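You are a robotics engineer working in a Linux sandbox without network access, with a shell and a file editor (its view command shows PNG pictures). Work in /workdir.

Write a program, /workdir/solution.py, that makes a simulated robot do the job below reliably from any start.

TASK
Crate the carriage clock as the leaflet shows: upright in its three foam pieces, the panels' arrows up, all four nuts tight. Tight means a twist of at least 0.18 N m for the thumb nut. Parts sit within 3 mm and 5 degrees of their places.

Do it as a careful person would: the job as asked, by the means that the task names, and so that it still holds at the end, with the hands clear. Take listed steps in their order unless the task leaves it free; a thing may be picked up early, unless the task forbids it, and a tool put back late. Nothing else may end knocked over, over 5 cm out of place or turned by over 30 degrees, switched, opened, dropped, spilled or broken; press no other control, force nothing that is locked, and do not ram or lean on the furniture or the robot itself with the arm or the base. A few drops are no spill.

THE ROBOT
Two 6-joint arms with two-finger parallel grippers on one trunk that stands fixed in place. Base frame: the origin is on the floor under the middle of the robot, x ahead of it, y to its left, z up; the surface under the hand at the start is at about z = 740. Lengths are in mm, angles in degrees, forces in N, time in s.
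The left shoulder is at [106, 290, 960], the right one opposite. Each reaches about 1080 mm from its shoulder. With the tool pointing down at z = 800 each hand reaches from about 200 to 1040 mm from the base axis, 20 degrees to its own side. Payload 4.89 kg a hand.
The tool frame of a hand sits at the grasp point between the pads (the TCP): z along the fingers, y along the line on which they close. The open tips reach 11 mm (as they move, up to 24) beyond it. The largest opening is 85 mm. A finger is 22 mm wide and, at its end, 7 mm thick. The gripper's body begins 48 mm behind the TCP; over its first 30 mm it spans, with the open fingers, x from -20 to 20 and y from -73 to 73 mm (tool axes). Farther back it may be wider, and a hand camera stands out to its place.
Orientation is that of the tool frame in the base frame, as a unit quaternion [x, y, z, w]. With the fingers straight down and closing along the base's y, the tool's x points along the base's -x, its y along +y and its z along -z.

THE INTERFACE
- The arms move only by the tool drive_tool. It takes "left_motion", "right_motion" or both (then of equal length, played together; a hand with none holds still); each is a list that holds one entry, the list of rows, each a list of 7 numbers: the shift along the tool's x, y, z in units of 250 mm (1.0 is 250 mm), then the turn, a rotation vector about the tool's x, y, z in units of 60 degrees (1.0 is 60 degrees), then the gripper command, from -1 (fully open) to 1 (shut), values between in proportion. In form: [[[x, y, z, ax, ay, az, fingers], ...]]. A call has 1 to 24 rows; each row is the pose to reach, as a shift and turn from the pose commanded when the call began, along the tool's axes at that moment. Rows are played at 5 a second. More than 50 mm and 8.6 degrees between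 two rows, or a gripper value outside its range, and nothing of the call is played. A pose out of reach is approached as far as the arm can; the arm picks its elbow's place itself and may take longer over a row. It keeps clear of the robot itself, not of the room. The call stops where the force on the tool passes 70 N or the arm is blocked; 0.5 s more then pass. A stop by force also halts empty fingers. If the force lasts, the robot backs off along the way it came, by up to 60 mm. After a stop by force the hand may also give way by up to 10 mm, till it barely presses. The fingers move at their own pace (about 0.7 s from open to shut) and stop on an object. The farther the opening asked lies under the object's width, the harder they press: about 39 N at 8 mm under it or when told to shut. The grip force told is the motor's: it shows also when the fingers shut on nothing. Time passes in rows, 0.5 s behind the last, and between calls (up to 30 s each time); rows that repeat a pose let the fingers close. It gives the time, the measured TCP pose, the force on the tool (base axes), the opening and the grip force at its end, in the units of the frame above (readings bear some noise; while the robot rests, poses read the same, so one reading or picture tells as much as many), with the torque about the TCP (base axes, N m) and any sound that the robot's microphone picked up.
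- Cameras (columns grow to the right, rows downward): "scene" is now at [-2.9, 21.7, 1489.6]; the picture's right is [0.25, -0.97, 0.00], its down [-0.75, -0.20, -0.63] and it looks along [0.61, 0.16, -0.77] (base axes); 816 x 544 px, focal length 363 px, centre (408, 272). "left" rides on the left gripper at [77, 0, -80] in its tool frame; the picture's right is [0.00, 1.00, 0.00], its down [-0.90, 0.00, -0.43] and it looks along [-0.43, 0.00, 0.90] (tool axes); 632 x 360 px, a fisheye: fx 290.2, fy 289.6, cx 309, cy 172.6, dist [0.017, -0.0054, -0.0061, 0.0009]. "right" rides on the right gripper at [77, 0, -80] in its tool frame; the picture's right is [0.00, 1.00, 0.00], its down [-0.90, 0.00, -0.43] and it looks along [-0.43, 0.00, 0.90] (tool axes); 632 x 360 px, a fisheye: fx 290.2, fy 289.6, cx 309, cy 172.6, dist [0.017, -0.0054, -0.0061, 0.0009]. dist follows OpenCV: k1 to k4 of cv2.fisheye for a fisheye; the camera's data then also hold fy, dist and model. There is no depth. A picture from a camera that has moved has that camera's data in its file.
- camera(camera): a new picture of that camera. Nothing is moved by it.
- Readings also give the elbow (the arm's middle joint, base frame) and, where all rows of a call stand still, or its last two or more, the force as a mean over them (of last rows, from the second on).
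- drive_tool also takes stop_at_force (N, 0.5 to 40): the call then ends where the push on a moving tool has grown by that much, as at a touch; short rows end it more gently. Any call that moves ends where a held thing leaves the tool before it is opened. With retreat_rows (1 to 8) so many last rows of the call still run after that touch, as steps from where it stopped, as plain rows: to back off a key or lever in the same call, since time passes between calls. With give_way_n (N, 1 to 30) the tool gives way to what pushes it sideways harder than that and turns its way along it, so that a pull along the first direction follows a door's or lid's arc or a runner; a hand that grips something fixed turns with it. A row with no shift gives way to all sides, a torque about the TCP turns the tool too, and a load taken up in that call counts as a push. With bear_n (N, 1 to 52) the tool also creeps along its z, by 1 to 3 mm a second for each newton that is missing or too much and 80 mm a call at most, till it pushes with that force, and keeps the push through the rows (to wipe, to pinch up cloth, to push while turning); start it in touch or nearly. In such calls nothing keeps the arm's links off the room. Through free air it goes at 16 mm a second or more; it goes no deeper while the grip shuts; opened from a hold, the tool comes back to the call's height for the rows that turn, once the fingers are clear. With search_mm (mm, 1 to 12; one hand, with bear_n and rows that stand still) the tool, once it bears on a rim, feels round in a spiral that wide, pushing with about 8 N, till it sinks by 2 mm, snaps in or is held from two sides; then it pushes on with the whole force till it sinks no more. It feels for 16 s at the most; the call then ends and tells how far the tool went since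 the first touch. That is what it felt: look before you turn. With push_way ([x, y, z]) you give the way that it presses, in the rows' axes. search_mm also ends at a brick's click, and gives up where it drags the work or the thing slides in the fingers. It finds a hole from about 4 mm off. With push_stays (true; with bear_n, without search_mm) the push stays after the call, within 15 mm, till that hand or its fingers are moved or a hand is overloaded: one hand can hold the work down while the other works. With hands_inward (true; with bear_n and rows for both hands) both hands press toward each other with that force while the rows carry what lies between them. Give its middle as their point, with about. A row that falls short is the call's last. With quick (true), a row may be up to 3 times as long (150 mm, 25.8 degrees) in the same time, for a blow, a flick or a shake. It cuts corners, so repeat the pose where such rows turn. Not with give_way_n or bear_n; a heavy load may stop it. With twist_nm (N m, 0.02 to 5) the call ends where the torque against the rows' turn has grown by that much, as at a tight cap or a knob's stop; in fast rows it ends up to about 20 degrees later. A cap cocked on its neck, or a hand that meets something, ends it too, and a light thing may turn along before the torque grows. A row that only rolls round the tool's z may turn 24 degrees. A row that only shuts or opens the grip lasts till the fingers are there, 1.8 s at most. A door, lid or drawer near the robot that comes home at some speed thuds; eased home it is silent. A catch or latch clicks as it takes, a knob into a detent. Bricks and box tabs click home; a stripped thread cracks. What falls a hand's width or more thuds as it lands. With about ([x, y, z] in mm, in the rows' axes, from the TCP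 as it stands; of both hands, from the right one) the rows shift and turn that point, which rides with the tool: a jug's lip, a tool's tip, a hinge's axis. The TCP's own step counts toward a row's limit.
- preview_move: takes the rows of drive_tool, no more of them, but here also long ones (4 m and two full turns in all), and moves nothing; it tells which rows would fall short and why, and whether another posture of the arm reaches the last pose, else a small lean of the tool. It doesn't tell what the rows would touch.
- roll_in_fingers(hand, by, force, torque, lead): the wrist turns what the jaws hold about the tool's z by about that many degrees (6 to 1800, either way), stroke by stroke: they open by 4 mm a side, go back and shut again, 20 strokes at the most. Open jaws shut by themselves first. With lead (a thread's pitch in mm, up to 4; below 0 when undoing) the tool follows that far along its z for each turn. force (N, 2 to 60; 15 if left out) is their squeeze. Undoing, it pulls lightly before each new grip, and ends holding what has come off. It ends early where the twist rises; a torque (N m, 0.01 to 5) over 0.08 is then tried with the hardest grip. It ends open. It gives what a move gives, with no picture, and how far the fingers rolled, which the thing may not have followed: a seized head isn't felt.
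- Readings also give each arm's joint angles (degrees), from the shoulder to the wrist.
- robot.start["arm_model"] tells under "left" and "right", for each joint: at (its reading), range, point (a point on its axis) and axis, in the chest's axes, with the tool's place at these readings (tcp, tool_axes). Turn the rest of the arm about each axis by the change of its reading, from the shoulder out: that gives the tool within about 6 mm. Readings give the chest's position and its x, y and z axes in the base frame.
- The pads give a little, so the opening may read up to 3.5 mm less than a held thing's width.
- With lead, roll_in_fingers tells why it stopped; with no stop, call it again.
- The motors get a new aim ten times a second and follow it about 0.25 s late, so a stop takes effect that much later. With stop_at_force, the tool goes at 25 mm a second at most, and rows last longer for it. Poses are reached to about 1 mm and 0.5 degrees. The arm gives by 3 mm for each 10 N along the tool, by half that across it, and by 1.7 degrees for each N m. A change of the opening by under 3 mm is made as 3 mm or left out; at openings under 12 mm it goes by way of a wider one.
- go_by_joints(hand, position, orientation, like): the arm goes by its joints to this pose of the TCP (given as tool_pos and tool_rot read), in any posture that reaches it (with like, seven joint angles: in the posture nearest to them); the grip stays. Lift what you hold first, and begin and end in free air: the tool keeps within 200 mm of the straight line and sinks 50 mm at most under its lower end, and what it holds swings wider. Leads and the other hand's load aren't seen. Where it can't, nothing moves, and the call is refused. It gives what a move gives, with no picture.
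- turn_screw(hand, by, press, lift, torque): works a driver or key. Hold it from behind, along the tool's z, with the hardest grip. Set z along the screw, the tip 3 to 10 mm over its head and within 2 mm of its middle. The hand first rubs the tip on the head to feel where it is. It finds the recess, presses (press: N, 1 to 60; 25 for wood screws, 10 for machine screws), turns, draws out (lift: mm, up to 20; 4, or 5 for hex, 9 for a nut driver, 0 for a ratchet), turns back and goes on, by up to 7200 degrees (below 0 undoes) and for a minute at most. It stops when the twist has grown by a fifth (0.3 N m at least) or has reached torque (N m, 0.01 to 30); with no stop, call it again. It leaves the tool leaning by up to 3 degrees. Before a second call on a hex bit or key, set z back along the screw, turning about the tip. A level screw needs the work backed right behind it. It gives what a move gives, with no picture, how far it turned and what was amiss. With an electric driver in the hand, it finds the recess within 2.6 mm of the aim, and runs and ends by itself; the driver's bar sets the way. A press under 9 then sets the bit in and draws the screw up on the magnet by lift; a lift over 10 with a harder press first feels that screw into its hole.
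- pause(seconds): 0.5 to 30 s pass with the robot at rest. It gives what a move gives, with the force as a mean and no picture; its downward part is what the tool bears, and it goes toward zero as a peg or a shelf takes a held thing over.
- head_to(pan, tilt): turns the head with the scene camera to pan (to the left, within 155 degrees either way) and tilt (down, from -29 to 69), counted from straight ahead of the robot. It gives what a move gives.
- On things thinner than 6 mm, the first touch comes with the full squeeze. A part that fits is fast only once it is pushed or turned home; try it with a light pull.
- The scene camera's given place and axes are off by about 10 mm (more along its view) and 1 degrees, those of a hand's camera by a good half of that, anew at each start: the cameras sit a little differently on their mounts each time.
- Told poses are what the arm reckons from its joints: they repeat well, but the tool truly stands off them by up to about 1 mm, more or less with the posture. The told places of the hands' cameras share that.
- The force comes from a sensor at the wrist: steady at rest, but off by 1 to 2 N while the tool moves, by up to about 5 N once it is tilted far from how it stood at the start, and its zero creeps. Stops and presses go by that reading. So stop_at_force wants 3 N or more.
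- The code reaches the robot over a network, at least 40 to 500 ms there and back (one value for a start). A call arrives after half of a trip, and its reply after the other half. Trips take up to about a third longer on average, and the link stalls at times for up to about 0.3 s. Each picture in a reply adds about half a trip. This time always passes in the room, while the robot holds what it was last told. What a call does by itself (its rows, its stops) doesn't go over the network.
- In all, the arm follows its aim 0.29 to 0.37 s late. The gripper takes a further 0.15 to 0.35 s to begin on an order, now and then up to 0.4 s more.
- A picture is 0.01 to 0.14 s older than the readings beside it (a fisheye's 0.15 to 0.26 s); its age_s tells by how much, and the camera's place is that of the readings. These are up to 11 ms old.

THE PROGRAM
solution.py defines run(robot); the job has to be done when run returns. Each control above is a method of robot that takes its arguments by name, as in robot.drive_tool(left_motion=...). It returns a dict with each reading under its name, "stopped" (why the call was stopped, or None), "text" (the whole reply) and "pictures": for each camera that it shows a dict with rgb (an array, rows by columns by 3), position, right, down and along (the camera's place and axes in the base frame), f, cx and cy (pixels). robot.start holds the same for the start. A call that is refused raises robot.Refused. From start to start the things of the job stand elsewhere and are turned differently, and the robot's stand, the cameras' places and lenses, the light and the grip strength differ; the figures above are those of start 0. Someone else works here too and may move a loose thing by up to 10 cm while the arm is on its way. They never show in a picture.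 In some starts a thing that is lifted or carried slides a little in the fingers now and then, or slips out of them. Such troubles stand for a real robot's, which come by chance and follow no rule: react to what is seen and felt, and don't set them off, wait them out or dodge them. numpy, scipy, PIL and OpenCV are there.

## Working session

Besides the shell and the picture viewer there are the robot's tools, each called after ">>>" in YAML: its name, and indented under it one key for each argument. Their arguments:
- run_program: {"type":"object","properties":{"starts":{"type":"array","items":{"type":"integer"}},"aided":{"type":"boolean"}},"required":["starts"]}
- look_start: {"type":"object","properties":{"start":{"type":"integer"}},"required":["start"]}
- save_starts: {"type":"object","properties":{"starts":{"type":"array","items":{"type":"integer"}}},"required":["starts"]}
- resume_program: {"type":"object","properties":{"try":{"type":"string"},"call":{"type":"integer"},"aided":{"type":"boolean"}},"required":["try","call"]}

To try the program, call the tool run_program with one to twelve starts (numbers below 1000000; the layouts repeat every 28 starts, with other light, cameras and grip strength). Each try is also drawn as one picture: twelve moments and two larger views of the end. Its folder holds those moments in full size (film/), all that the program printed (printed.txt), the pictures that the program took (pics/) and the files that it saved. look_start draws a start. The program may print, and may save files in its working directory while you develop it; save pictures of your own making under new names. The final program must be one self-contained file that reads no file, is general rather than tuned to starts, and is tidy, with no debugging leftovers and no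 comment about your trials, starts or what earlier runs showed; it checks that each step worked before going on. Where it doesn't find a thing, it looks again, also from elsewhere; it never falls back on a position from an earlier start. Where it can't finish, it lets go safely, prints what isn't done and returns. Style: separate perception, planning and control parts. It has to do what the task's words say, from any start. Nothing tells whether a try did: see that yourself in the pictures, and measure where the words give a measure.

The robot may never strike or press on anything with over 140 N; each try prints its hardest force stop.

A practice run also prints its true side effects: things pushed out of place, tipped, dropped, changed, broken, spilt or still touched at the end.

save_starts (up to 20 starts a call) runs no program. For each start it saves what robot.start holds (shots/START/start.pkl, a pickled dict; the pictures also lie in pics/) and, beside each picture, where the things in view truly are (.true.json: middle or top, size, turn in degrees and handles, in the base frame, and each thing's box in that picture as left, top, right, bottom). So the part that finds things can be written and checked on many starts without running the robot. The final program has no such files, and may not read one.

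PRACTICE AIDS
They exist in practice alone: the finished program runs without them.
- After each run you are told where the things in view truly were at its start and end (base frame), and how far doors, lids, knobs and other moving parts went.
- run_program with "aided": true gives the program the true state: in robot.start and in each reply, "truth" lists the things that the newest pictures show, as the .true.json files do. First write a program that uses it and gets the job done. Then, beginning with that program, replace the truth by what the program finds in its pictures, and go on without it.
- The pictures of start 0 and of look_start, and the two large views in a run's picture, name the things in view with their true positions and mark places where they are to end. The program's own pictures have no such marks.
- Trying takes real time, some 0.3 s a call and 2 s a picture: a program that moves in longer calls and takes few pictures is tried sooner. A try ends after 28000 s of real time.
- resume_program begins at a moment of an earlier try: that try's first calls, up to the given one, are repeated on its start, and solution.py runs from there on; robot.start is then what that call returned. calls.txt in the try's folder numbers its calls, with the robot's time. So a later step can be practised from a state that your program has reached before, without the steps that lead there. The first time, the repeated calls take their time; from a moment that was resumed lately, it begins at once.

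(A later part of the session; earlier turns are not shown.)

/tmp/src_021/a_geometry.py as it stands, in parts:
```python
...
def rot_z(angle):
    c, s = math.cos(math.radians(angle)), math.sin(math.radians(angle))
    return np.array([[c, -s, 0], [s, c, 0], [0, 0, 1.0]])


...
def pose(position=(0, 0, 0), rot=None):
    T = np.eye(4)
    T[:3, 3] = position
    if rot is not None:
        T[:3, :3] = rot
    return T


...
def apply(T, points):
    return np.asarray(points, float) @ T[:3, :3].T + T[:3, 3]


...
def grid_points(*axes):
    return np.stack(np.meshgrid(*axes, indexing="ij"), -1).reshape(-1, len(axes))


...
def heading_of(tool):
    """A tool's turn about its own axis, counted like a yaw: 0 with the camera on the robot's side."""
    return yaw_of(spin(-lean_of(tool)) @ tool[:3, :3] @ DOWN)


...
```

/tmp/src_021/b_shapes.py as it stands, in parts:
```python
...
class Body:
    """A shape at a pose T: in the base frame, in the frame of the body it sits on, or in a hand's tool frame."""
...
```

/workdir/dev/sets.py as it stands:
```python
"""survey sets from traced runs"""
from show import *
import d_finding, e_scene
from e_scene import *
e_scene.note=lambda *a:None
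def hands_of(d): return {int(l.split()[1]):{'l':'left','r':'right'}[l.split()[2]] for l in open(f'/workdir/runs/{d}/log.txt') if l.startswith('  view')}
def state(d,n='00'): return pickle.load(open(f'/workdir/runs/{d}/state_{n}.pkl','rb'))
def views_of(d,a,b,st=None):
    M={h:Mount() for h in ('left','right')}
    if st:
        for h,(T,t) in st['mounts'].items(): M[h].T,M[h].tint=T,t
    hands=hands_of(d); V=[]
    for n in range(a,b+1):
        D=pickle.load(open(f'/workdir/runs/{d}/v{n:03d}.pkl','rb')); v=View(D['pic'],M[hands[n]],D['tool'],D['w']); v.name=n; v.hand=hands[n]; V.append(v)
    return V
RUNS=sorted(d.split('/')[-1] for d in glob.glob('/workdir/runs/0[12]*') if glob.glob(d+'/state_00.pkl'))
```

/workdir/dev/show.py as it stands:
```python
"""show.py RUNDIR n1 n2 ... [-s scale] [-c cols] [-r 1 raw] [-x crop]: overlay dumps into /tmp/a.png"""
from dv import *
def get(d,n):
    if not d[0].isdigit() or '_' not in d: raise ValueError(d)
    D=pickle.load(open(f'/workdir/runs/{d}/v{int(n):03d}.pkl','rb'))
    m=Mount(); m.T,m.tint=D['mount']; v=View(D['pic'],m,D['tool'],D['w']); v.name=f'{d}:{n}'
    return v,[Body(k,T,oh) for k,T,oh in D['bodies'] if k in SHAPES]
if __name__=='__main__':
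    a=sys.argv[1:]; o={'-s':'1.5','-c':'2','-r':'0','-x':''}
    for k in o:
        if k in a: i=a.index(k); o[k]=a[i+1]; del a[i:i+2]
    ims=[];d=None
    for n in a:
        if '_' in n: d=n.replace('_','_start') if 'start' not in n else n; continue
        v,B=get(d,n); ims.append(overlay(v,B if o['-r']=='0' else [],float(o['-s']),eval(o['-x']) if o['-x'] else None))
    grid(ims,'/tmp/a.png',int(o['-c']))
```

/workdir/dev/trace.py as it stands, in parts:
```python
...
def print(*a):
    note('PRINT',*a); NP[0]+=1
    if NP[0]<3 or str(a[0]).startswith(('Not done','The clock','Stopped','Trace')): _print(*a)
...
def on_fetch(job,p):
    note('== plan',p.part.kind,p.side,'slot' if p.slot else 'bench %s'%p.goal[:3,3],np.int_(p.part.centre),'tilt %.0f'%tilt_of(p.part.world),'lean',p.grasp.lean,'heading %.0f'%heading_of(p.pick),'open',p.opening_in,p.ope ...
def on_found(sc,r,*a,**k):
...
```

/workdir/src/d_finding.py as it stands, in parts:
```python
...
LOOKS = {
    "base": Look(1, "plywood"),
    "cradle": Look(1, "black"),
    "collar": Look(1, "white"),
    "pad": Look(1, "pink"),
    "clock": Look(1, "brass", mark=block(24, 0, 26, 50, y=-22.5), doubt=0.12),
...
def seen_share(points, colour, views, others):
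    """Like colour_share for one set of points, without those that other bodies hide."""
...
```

View /tmp/a.png

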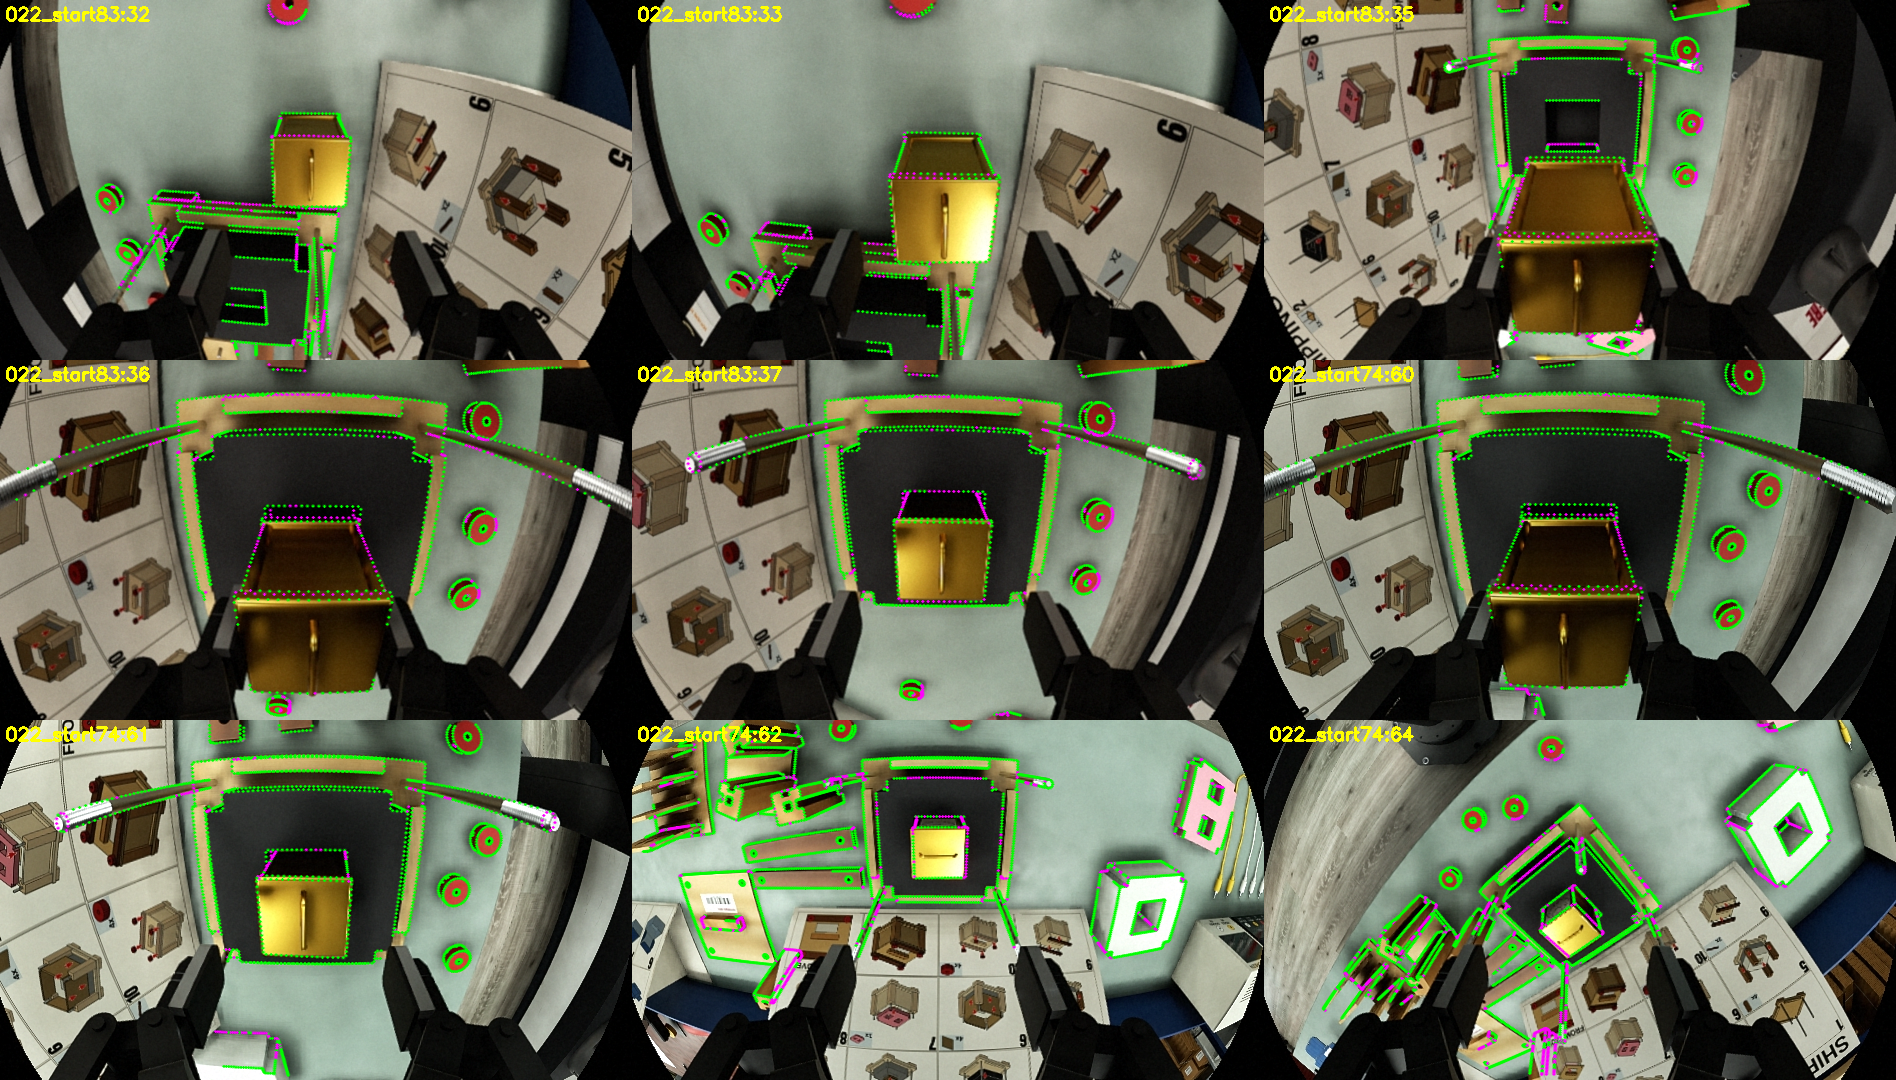

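```bash
cd /workdir && cat > dev/tclock.py <<'EOF'
from sets import *
import re
for d in RUNS:
    t=open(f'/workdir/runs/{d}/log.txt').read(); t=t[t.index('===== 1 clock'):t.index('===== 2 collar')]
    vs=list(map(int,re.findall(r'view (\d+)',t))); w=re.findall(r' w (4\d\.\d)',t)
    held=[]
    for n in vs:
        v,B=get(d,n); l=[b for b in B if b.on_hand]
        if l: held.append((n,l[0].T,v))
    T=held[-1][1]; n=held[-1][0]+1; v,B=get(d,n); c=[b for b in B if b.kind=='clock'][0]; o=[b for b in B if b is not c]; r=[]
    for k in range(4):
        tb=Body('clock',c.T@pose(rot=rot_z(90*k))); spots=apply(tb.T,grid_points(*[np.linspace(*e,4) for e in np.reshape(LOOKS['clock'].mark,(3,2))]))
        r.append('%.2f/%.2f'%(seen_share(spots,'paper',[v],o+[tb]),seen_share(spots,'brass',[v],o+[tb])))
    print(d[-2:],'dial in tool',np.int_(np.rint(-T[:3,1])),'w',w[:1],'heading %.0f'%heading_of(v.tool),'view',n,r,re.findall(r'height (\S+)',t),len(re.findall('peck',t)),[np.round(h[1][:3,3],1).tolist() for h in held[-3:]])
EOF
dev/py dev/tclock.py
```

```text
56 dial in tool [1 0 0] w ['48.1'] heading -2 view 45 ['0.48/0.00', '0.00/0.00', '0.00/0.00', '0.00/0.00'] ['-0.06'] 0 [[-1.3, 0.0, 58.9], [-1.2, 0.1, 58.9], [-1.4, 0.2, 58.9]]
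57 dial in tool [1 0 0] w ['47.9'] heading 0 view 42 ['0.48/0.00', '0.00/0.00', '0.00/0.00', '0.00/0.00'] ['-0.37'] 0 [[-1.4, -0.3, 58.8], [-0.4, -0.7, 63.8], [-0.5, -0.7, 63.8]]
58 dial in tool [ 0 -1  0] w ['48.0'] heading -90 view 45 ['0.00/0.00', '0.00/0.00', '0.00/0.00', '0.00/0.00'] ['-0.17'] 0 [[0.1, 0.0, 58.4], [-0.1, 0.1, 58.4], [-0.0, 0.1, 58.4]]
59 dial in tool [0 1 0] w ['47.9'] heading 89 view 37 ['0.00/0.00', '0.00/0.00', '0.00/0.00', '0.00/0.00'] ['-0.26'] 0 [[-0.0, -0.0, 58.8], [-0.2, -0.0, 58.8], [-0.1, -0.5, 58.8]]
60 dial in tool [ 0 -1  0] w ['48.0'] heading -89 view 37 ['0.00/0.00', '0.00/0.00', '0.00/0.00', '0.00/0.00'] ['0.01'] 0 [[0.0, 0.1, 58.8], [-0.6, -0.1, 59.7], [-0.6, 0.0, 59.7]]
61 dial in tool [1 0 0] w ['48.0'] heading 0 view 37 ['0.66/0.00', '0.00/0.00', '0.00/0.00', '0.00/0.00'] ['-0.03'] 0 [[0.2, -0.1, 58.3], [0.4, -0.0, 58.3], [0.4, -0.0, 58.3]]
63 dial in tool [1 0 0] w ['48.1'] heading -2 view 37 ['0.84/0.00', '0.00/0.00', '0.00/0.00', '0.00/0.00'] ['0.1'] 0 [[-0.6, -0.0, 58.9], [-0.6, -0.0, 58.9], [-0.6, -0.0, 58.9]]
64 dial in tool [ 0 -1  0] w ['48.0'] heading -87 view 37 ['0.00/0.00', '0.00/0.00', '0.00/0.00', '0.00/0.00'] ['-0.18'] 0 [[-1.5, -0.4, 58.6], [-1.5, -0.5, 58.6], [-1.5, -0.4, 58.6]]
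65 dial in tool [0 1 0] w ['47.9'] heading 90 view 37 ['0.00/0.00', '0.00/0.00', '0.00/0.00', '0.00/0.00'] ['0.31'] 0 [[1.5, -0.4, 57.9], [-0.7, -0.5, 58.7], [-0.7, -0.5, 58.7]]
66 dial in tool [1 0 0] w ['48.0'] heading 0 view 42 ['0.60/0.00', '0.00/0.00', '0.00/0.00', '0.00/0.00'] ['-0.72'] 0 [[0.3, 0.1, 57.8], [-0.7, -0.3, 58.6], [-0.7, -0.3, 58.6]]
69 dial in tool [0 1 0] w ['48.0'] heading 90 view 45 ['0.00/0.00', '0.00/0.00', '0.00/0.00', '0.00/0.00'] ['-0.17'] 0 [[-0.7, 0.0, 58.0], [-0.8, 0.0, 58.0], [-0.9, -0.0, 58.0]]
70 dial in tool [1 0 0] w ['48.1'] heading 0 view 50 ['0.78/0.00', '0.00/0.00', '0.00/0.00', '0.00/0.00'] ['-0.03'] 0 [[-1.2, -0.3, 59.1], [-0.4, -0.7, 58.7], [-0.5, -0.5, 58.7]]
74 dial in tool [0 1 0] w ['48.0'] heading 90 view 61 ['0.00/0.00', '0.00/0.00', '0.00/0.00', '0.00/0.00'] ['-0.04'] 0 [[-0.4, 0.2, 57.5], [-0.6, 0.2, 57.5], [-0.7, 0.1, 57.5]]
79 dial in tool [0 1 0] w ['48.0'] heading 90 view 61 ['0.00/0.00', '0.00/0.00', '0.00/0.00', '0.00/0.00'] ['-0.79'] 0 [[-0.5, -0.8, 58.8], [-0.5, -0.8, 58.8], [-0.5, -0.8, 58.8]]
82 dial in tool [1 0 0] w ['48.0'] heading 0 view 37 ['0.48/0.00', '0.00/0.00', '0.00/0.00', '0.00/0.00'] ['0.17'] 0 [[-0.8, -0.0, 58.5], [-0.6, 0.0, 58.5], [-0.5, 0.1, 58.5]]
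83 dial in tool [0 1 0] w ['48.1'] heading 90 view 37 ['0.00/0.00', '0.00/0.00', '0.00/0.00', '0.00/0.00'] ['-0.63'] 0 [[0.4, 0.4, 57.7], [0.2, 0.3, 57.7], [-0.1, -0.2, 57.9]]
86 dial in tool [1 0 0] w ['48.0'] heading 0 view 37 ['0.66/0.00', '0.00/0.00', '0.00/0.00', '0.00/0.00'] ['0.02'] 0 [[0.1, -0.1, 58.2], [0.1, -0.0, 58.2], [0.1, 0.0, 58.2]]
```

```bash
cd /workdir && dev/py dev/show.py 022_83 34 36 019_65 34 36 019_70 47 49 -s 3 -c 3 -x "(210,130,420,360)"; cat /tmp/a0.txt /tmp/a1.txt
```

```text
56 48s panel[0.65 !!BAD(5mm,y1,t5@[ 505 -238  800])] nut[] !!MISSING 1 | phantoms
57 44s | phantoms post 0.42 [ 486 -292  758] panel 0.61 [592 110 755] bar 0.48 [572 -89 777]
```

View /tmp/a.png

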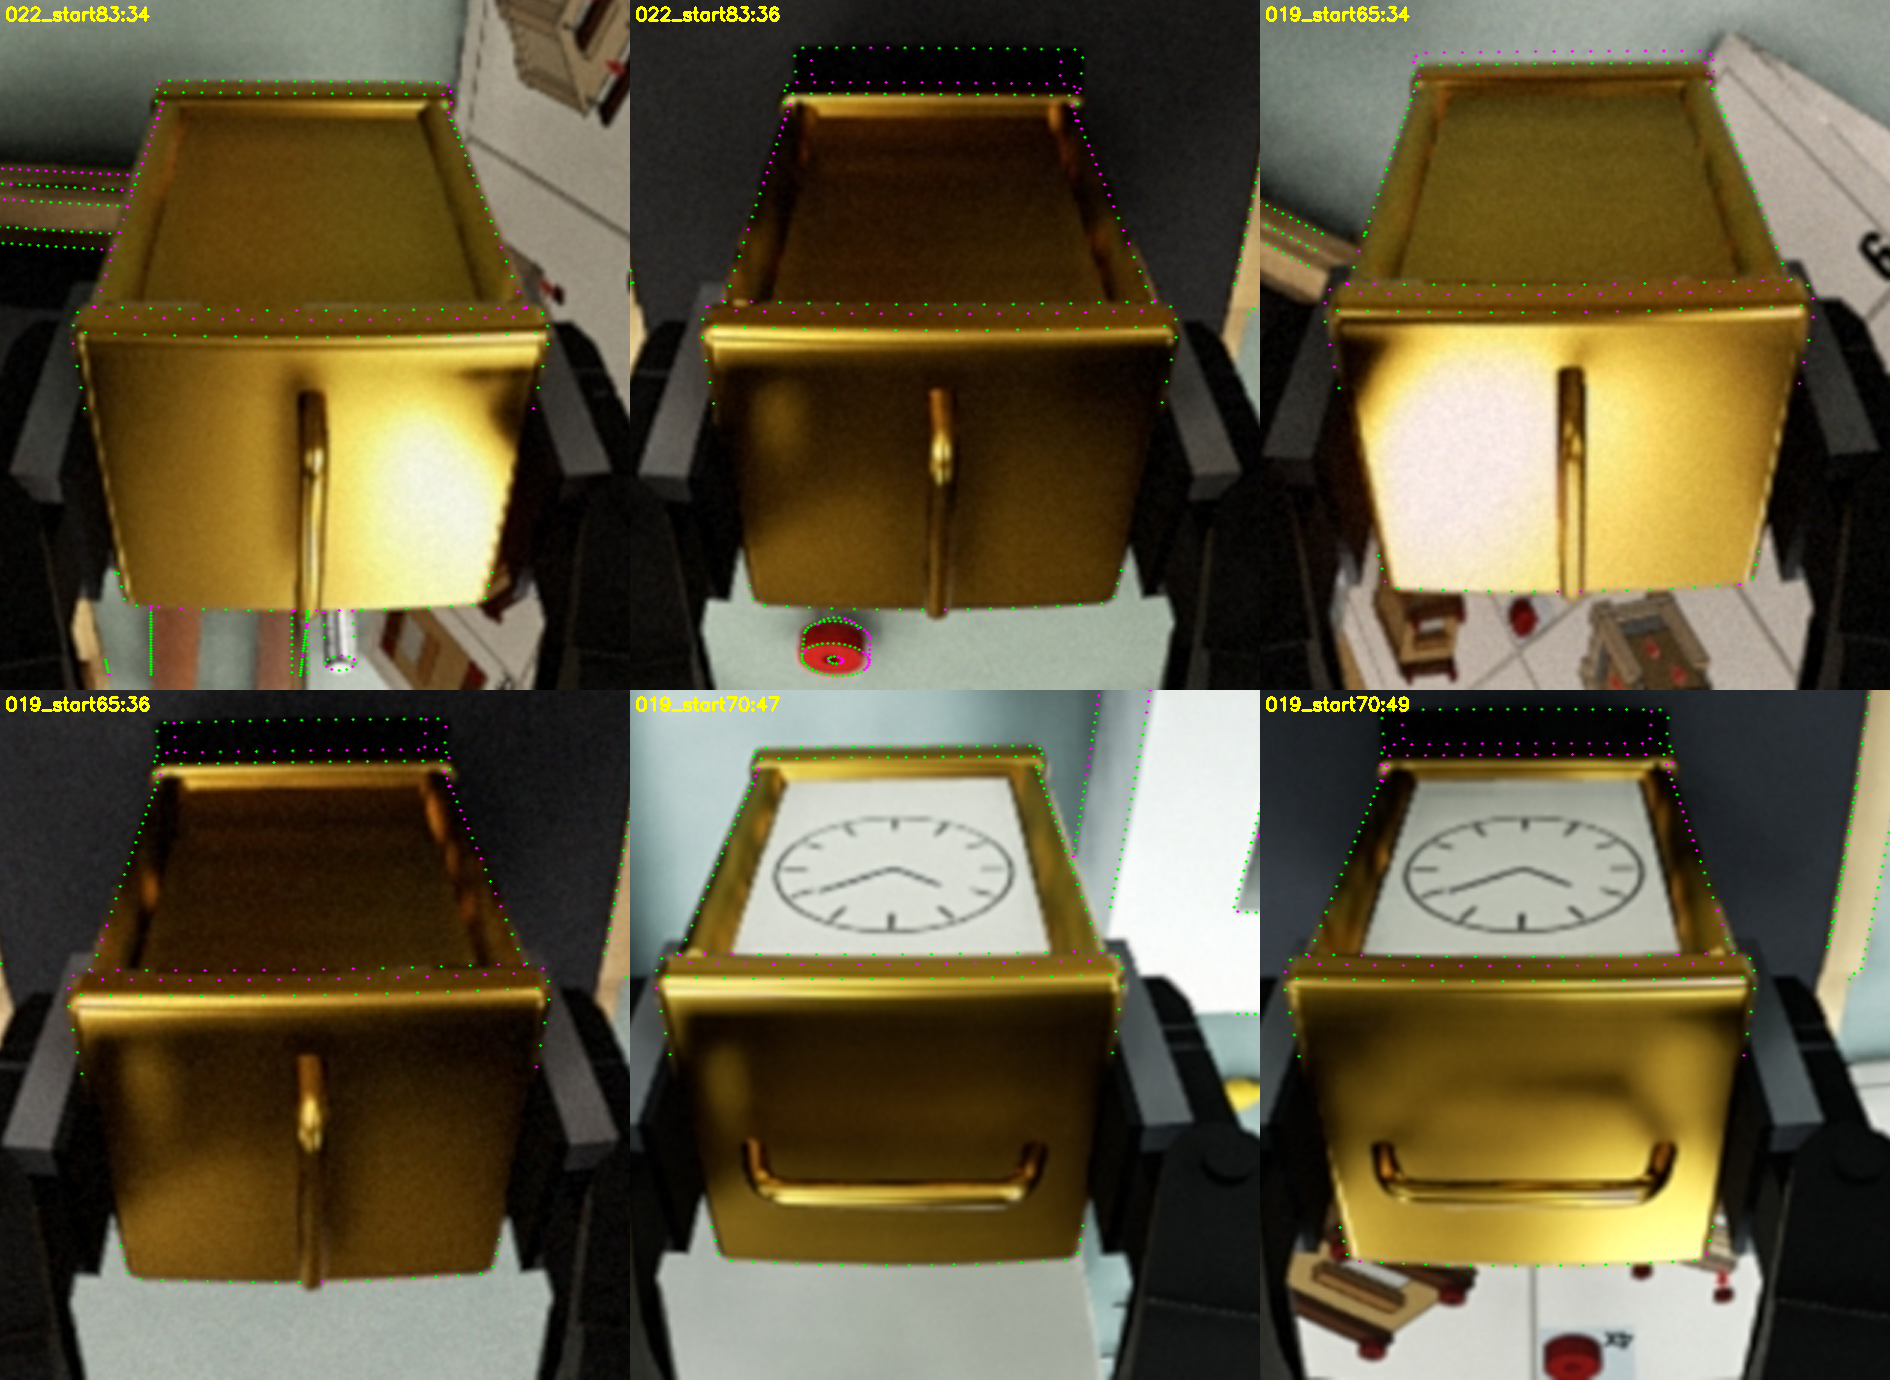

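```bash
cd /workdir && for f in runs/019_*/log.txt runs/022_*/log.txt; do grep "load clock" $f | sed "s/  load clock/$(echo $f | sed 's/.*start//; s/\/.*//')/"; done | tr -s ' '; cat /tmp/a0.txt /tmp/a1.txt
```

```text
56 [0.57 0.61 0.54 0.51] [-0.21 -0.03 0.51 -0.07 -0.68 0.05]
56 [0.62 0.59 0.48 0.49] [ 0.04 0.08 -0. 0. 0. -0. ]
56 [0.46 0.43 0.35 0.35 0.33 0.2 0.27 0.18] [-0.17 0.06 0. -0. 0. 0. ]
57 [0.57 0.62 0.56 0.52] [-0.59 -0.07 0.55 0.22 -0.7 -0.14]
57 [0.5 0.47 0.52 0.37] [ 0.24 -0.17 4.99 0.26 0.77 0.33]
57 [0.46 0.44 0.38 0.34 0.32 0.3 0.29 0.27] [-0.17 0.03 0. -0. 0. -0. ]
58 [0.61 0.54 0.51 0.44] [-0.3 0. 0. 0. -0. 0. ]
58 [0.58 0.55 0.47 0.45] [-0.18 0.07 -0. -0. 0. 0. ]
58 [0.54 0.5 0.44 0.4 ] [ 0.02 0.01 0. -0. 0. -0. ]
59 [0.6 0.58 0.52 0.48] [-0.73 -0.01 -0. 0. 0. -0. ]
59 [0.55 0.53 0.48 0.43] [-0.19 -0. -0. 0. 0. -0. ]
59 [0.45 0.5 0.51 0.39 0.37 0.37 0.38 0.27] [ 0.71 -0.28 -0.01 0.17 -0.52 -0.38]
60 [0.54 0.52 0.52 0.42] [-0.38 0.1 0. -0. -0. 0. ]
60 [0.5 0.52 0.49 0.42] [-0.47 0.04 0.85 0.22 -0.12 0.43]
60 [0.52 0.47 0.42 0.36] [-0.03 0.11 0. -0. -0. 0. ]
61 [0.6 0.57 0.51 0.47] [-0.24 -0.05 -0. 0. -0. -0. ]
61 [0.62 0.59 0.53 0.49] [ 0.2 0.05 0. 0. -0. -0. ]
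61 [0.54 0.51 0.45 0.4 ] [ 0.02 -0. 0. 0. -0. -0. ]
63 [0.63 0.65 0.59 0.55] [-0.18 -0.05 0.58 -0.03 -0.44 -0.09]
63 [0.66 0.59 0.5 0.49] [ 0.03 0.02 0. -0. 0. 0. ]
63 [0.6 0.55 0.49 0.45] [-0.06 -0.01 0. 0. -0. -0. ]
64 [0.62 0.62 0.56 0.52] [-1. -0.32 0.32 0.12 -0.34 0.06]
64 [0.59 0.54 0.47 0.44] [ 0.07 -0.04 0. 0. 0. 0. ]
64 [0.55 0.5 0.49 0.4 ] [-0.08 0.06 -0. -0. -0. 0. ]
65 [0.43 0.45 0.4 0.34 0.32 0.37 0.35 0.27] [ 0.06 -0.08 -1.07 0.27 1.26 0.13]
65 [0.49 0.47 0.5 0.37 0.41 0.35 0.19 0.35] [-0.61 0.07 0.85 0.18 -1.61 -0.25]
65 [0.53 0.47 0.42 0.37] [ 0.01 -0.03 0. 0. -0. -0. ]
66 [0.63 0.6 0.53 0.51] [ 0.06 0.07 0. -0. -0. 0. ]
66 [0.61 0.65 0.58 0.56] [-0.63 -0.36 0.82 0.01 -0.36 0.24]
66 [0.55 0.49 0.36 0.39] [-0.03 -0.01 -0. -0. 0. 0. ]
69 [0.53 0.61 0.55 0.51] [ 0.17 -0.19 -0.11 -0.2 -1.13 0.11]
69 [0.69 0.64 0.58 0.54] [-0.09 0.01 -0. 0. 0. 0. ]
69 [0.58 0.53 0.42 0.4 ] [-0.08 -0.03 0. 0. 0. -0. ]
70 [0.48 0.66 0.6 0.57] [-0.98 -0.07 1.25 0.24 -0.5 -0.04]
70 [0.57 0.57 0.52 0.47] [ 0.3 -0.14 -0.43 0.2 0.49 0.3 ]
70 [0.49 0.48 0.38 0.38 0.36 0.36 0.36 0.18] [-0.06 0.11 0. -0. -0. 0. ]
74 [0.52 0.61 0.55 0.52] [ 0.77 -0.02 -1.05 -0.24 -0.88 0.08]
74 [0.64 0.6 0.54 0.5 ] [-0.24 0. 0. 0. 0. -0. ]
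74 [0.57 0.51 0.45 0.41] [-0.03 -0.09 0. 0. 0. -0. ]
79 [0.56 0.58 0.51 0.48] [-0.63 -0.55 0.06 0.22 0.04 -0.48]
79 [0.55 0.52 0.54 0.42] [-0.02 0.01 -0. 0. 0. -0. ]
79 [ 0.45 0.44 0.42 0.33 0.31 -0.1 0.28 0.26] [ 0.02 0. 0. 0. 0. -0. ]
82 [0.58 0.56 0.5 0.45] [-0.17 -0.01 -0. 0. -0. -0. ]
82 [0.59 0.58 0.52 0.48] [ 0.26 0.06 0. -0. -0. -0. ]
82 [0.45 0.42 0.4 0.36 0.34 0.36 0.2 0.36] [ 0.06 0.04 0. 0. -0. -0. ]
83 [0.48 0.49 0.45 0.39 0.37 0.2 0.33 0.34] [-0.51 -0. -0.25 -0.35 0.23 -0.24]
83 [0.54 0.51 0.52 0.41] [-0.16 -0.01 -0. 0. 0. -0. ]
83 [0.42 0.38 0.43 0.28 0.26 0.35 0.32 0.19] [ 0.46 -0.16 0.2 0.33 -0.79 0.13]
86 [0.62 0.6 0.49 0.5 ] [-0.16 -0.08 0. 0. -0. -0. ]
86 [0.61 0.58 0.51 0.48] [-0.07 0.04 0. -0. -0. 0. ]
86 [0.48 0.46 0.4 0.36 0.34 0.31 0.35 0.38] [ 0.08 0.04 0. -0. 0. 0. ]
56 48s panel[0.65 !!BAD(5mm,y1,t5@[ 505 -238  800])] nut[] !!MISSING 1 | phantoms
57 44s | phantoms post 0.42 [ 486 -292  758] panel 0.61 [592 110 755] bar 0.48 [572 -89 777]
```

```bash
cd /workdir; ps aux | grep -v grep | grep -E "python|tall" | head; cat /tmp/a0.txt /tmp/a1.txt 2>/dev/null | head -80; wc -l src/*.py
```

```text
56 48s panel[0.65 !!BAD(5mm,y1,t5@[ 505 -238  800])] nut[] !!MISSING 1 | phantoms
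58 49s | phantoms post 0.45 [ 449 -342  757] panel 0.57 [549 962 771]
57 44s | phantoms post 0.42 [ 486 -292  758] panel 0.61 [592 110 755] bar 0.48 [572 -89 777]
59 52s panel[0.70 !!BAD(3mm,y0,t3@[ 554 -246  800])] | phantoms post 0.47 [ 561 -229  749]
   162 src/a_geometry.py
   235 src/b_shapes.py
   392 src/c_camera.py
   354 src/d_finding.py
   221 src/e_scene.py
    92 src/f_reach.py
   132 src/g_grasps.py
   315 src/h_planner.py
   152 src/i_control.py
   433 src/j_job.py
  2488 total
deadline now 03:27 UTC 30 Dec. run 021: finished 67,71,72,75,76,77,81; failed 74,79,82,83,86
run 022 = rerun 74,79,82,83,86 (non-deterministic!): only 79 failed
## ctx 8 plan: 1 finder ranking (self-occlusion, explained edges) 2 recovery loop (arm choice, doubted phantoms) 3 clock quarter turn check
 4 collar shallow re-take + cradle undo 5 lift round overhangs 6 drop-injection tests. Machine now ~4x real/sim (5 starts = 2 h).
```

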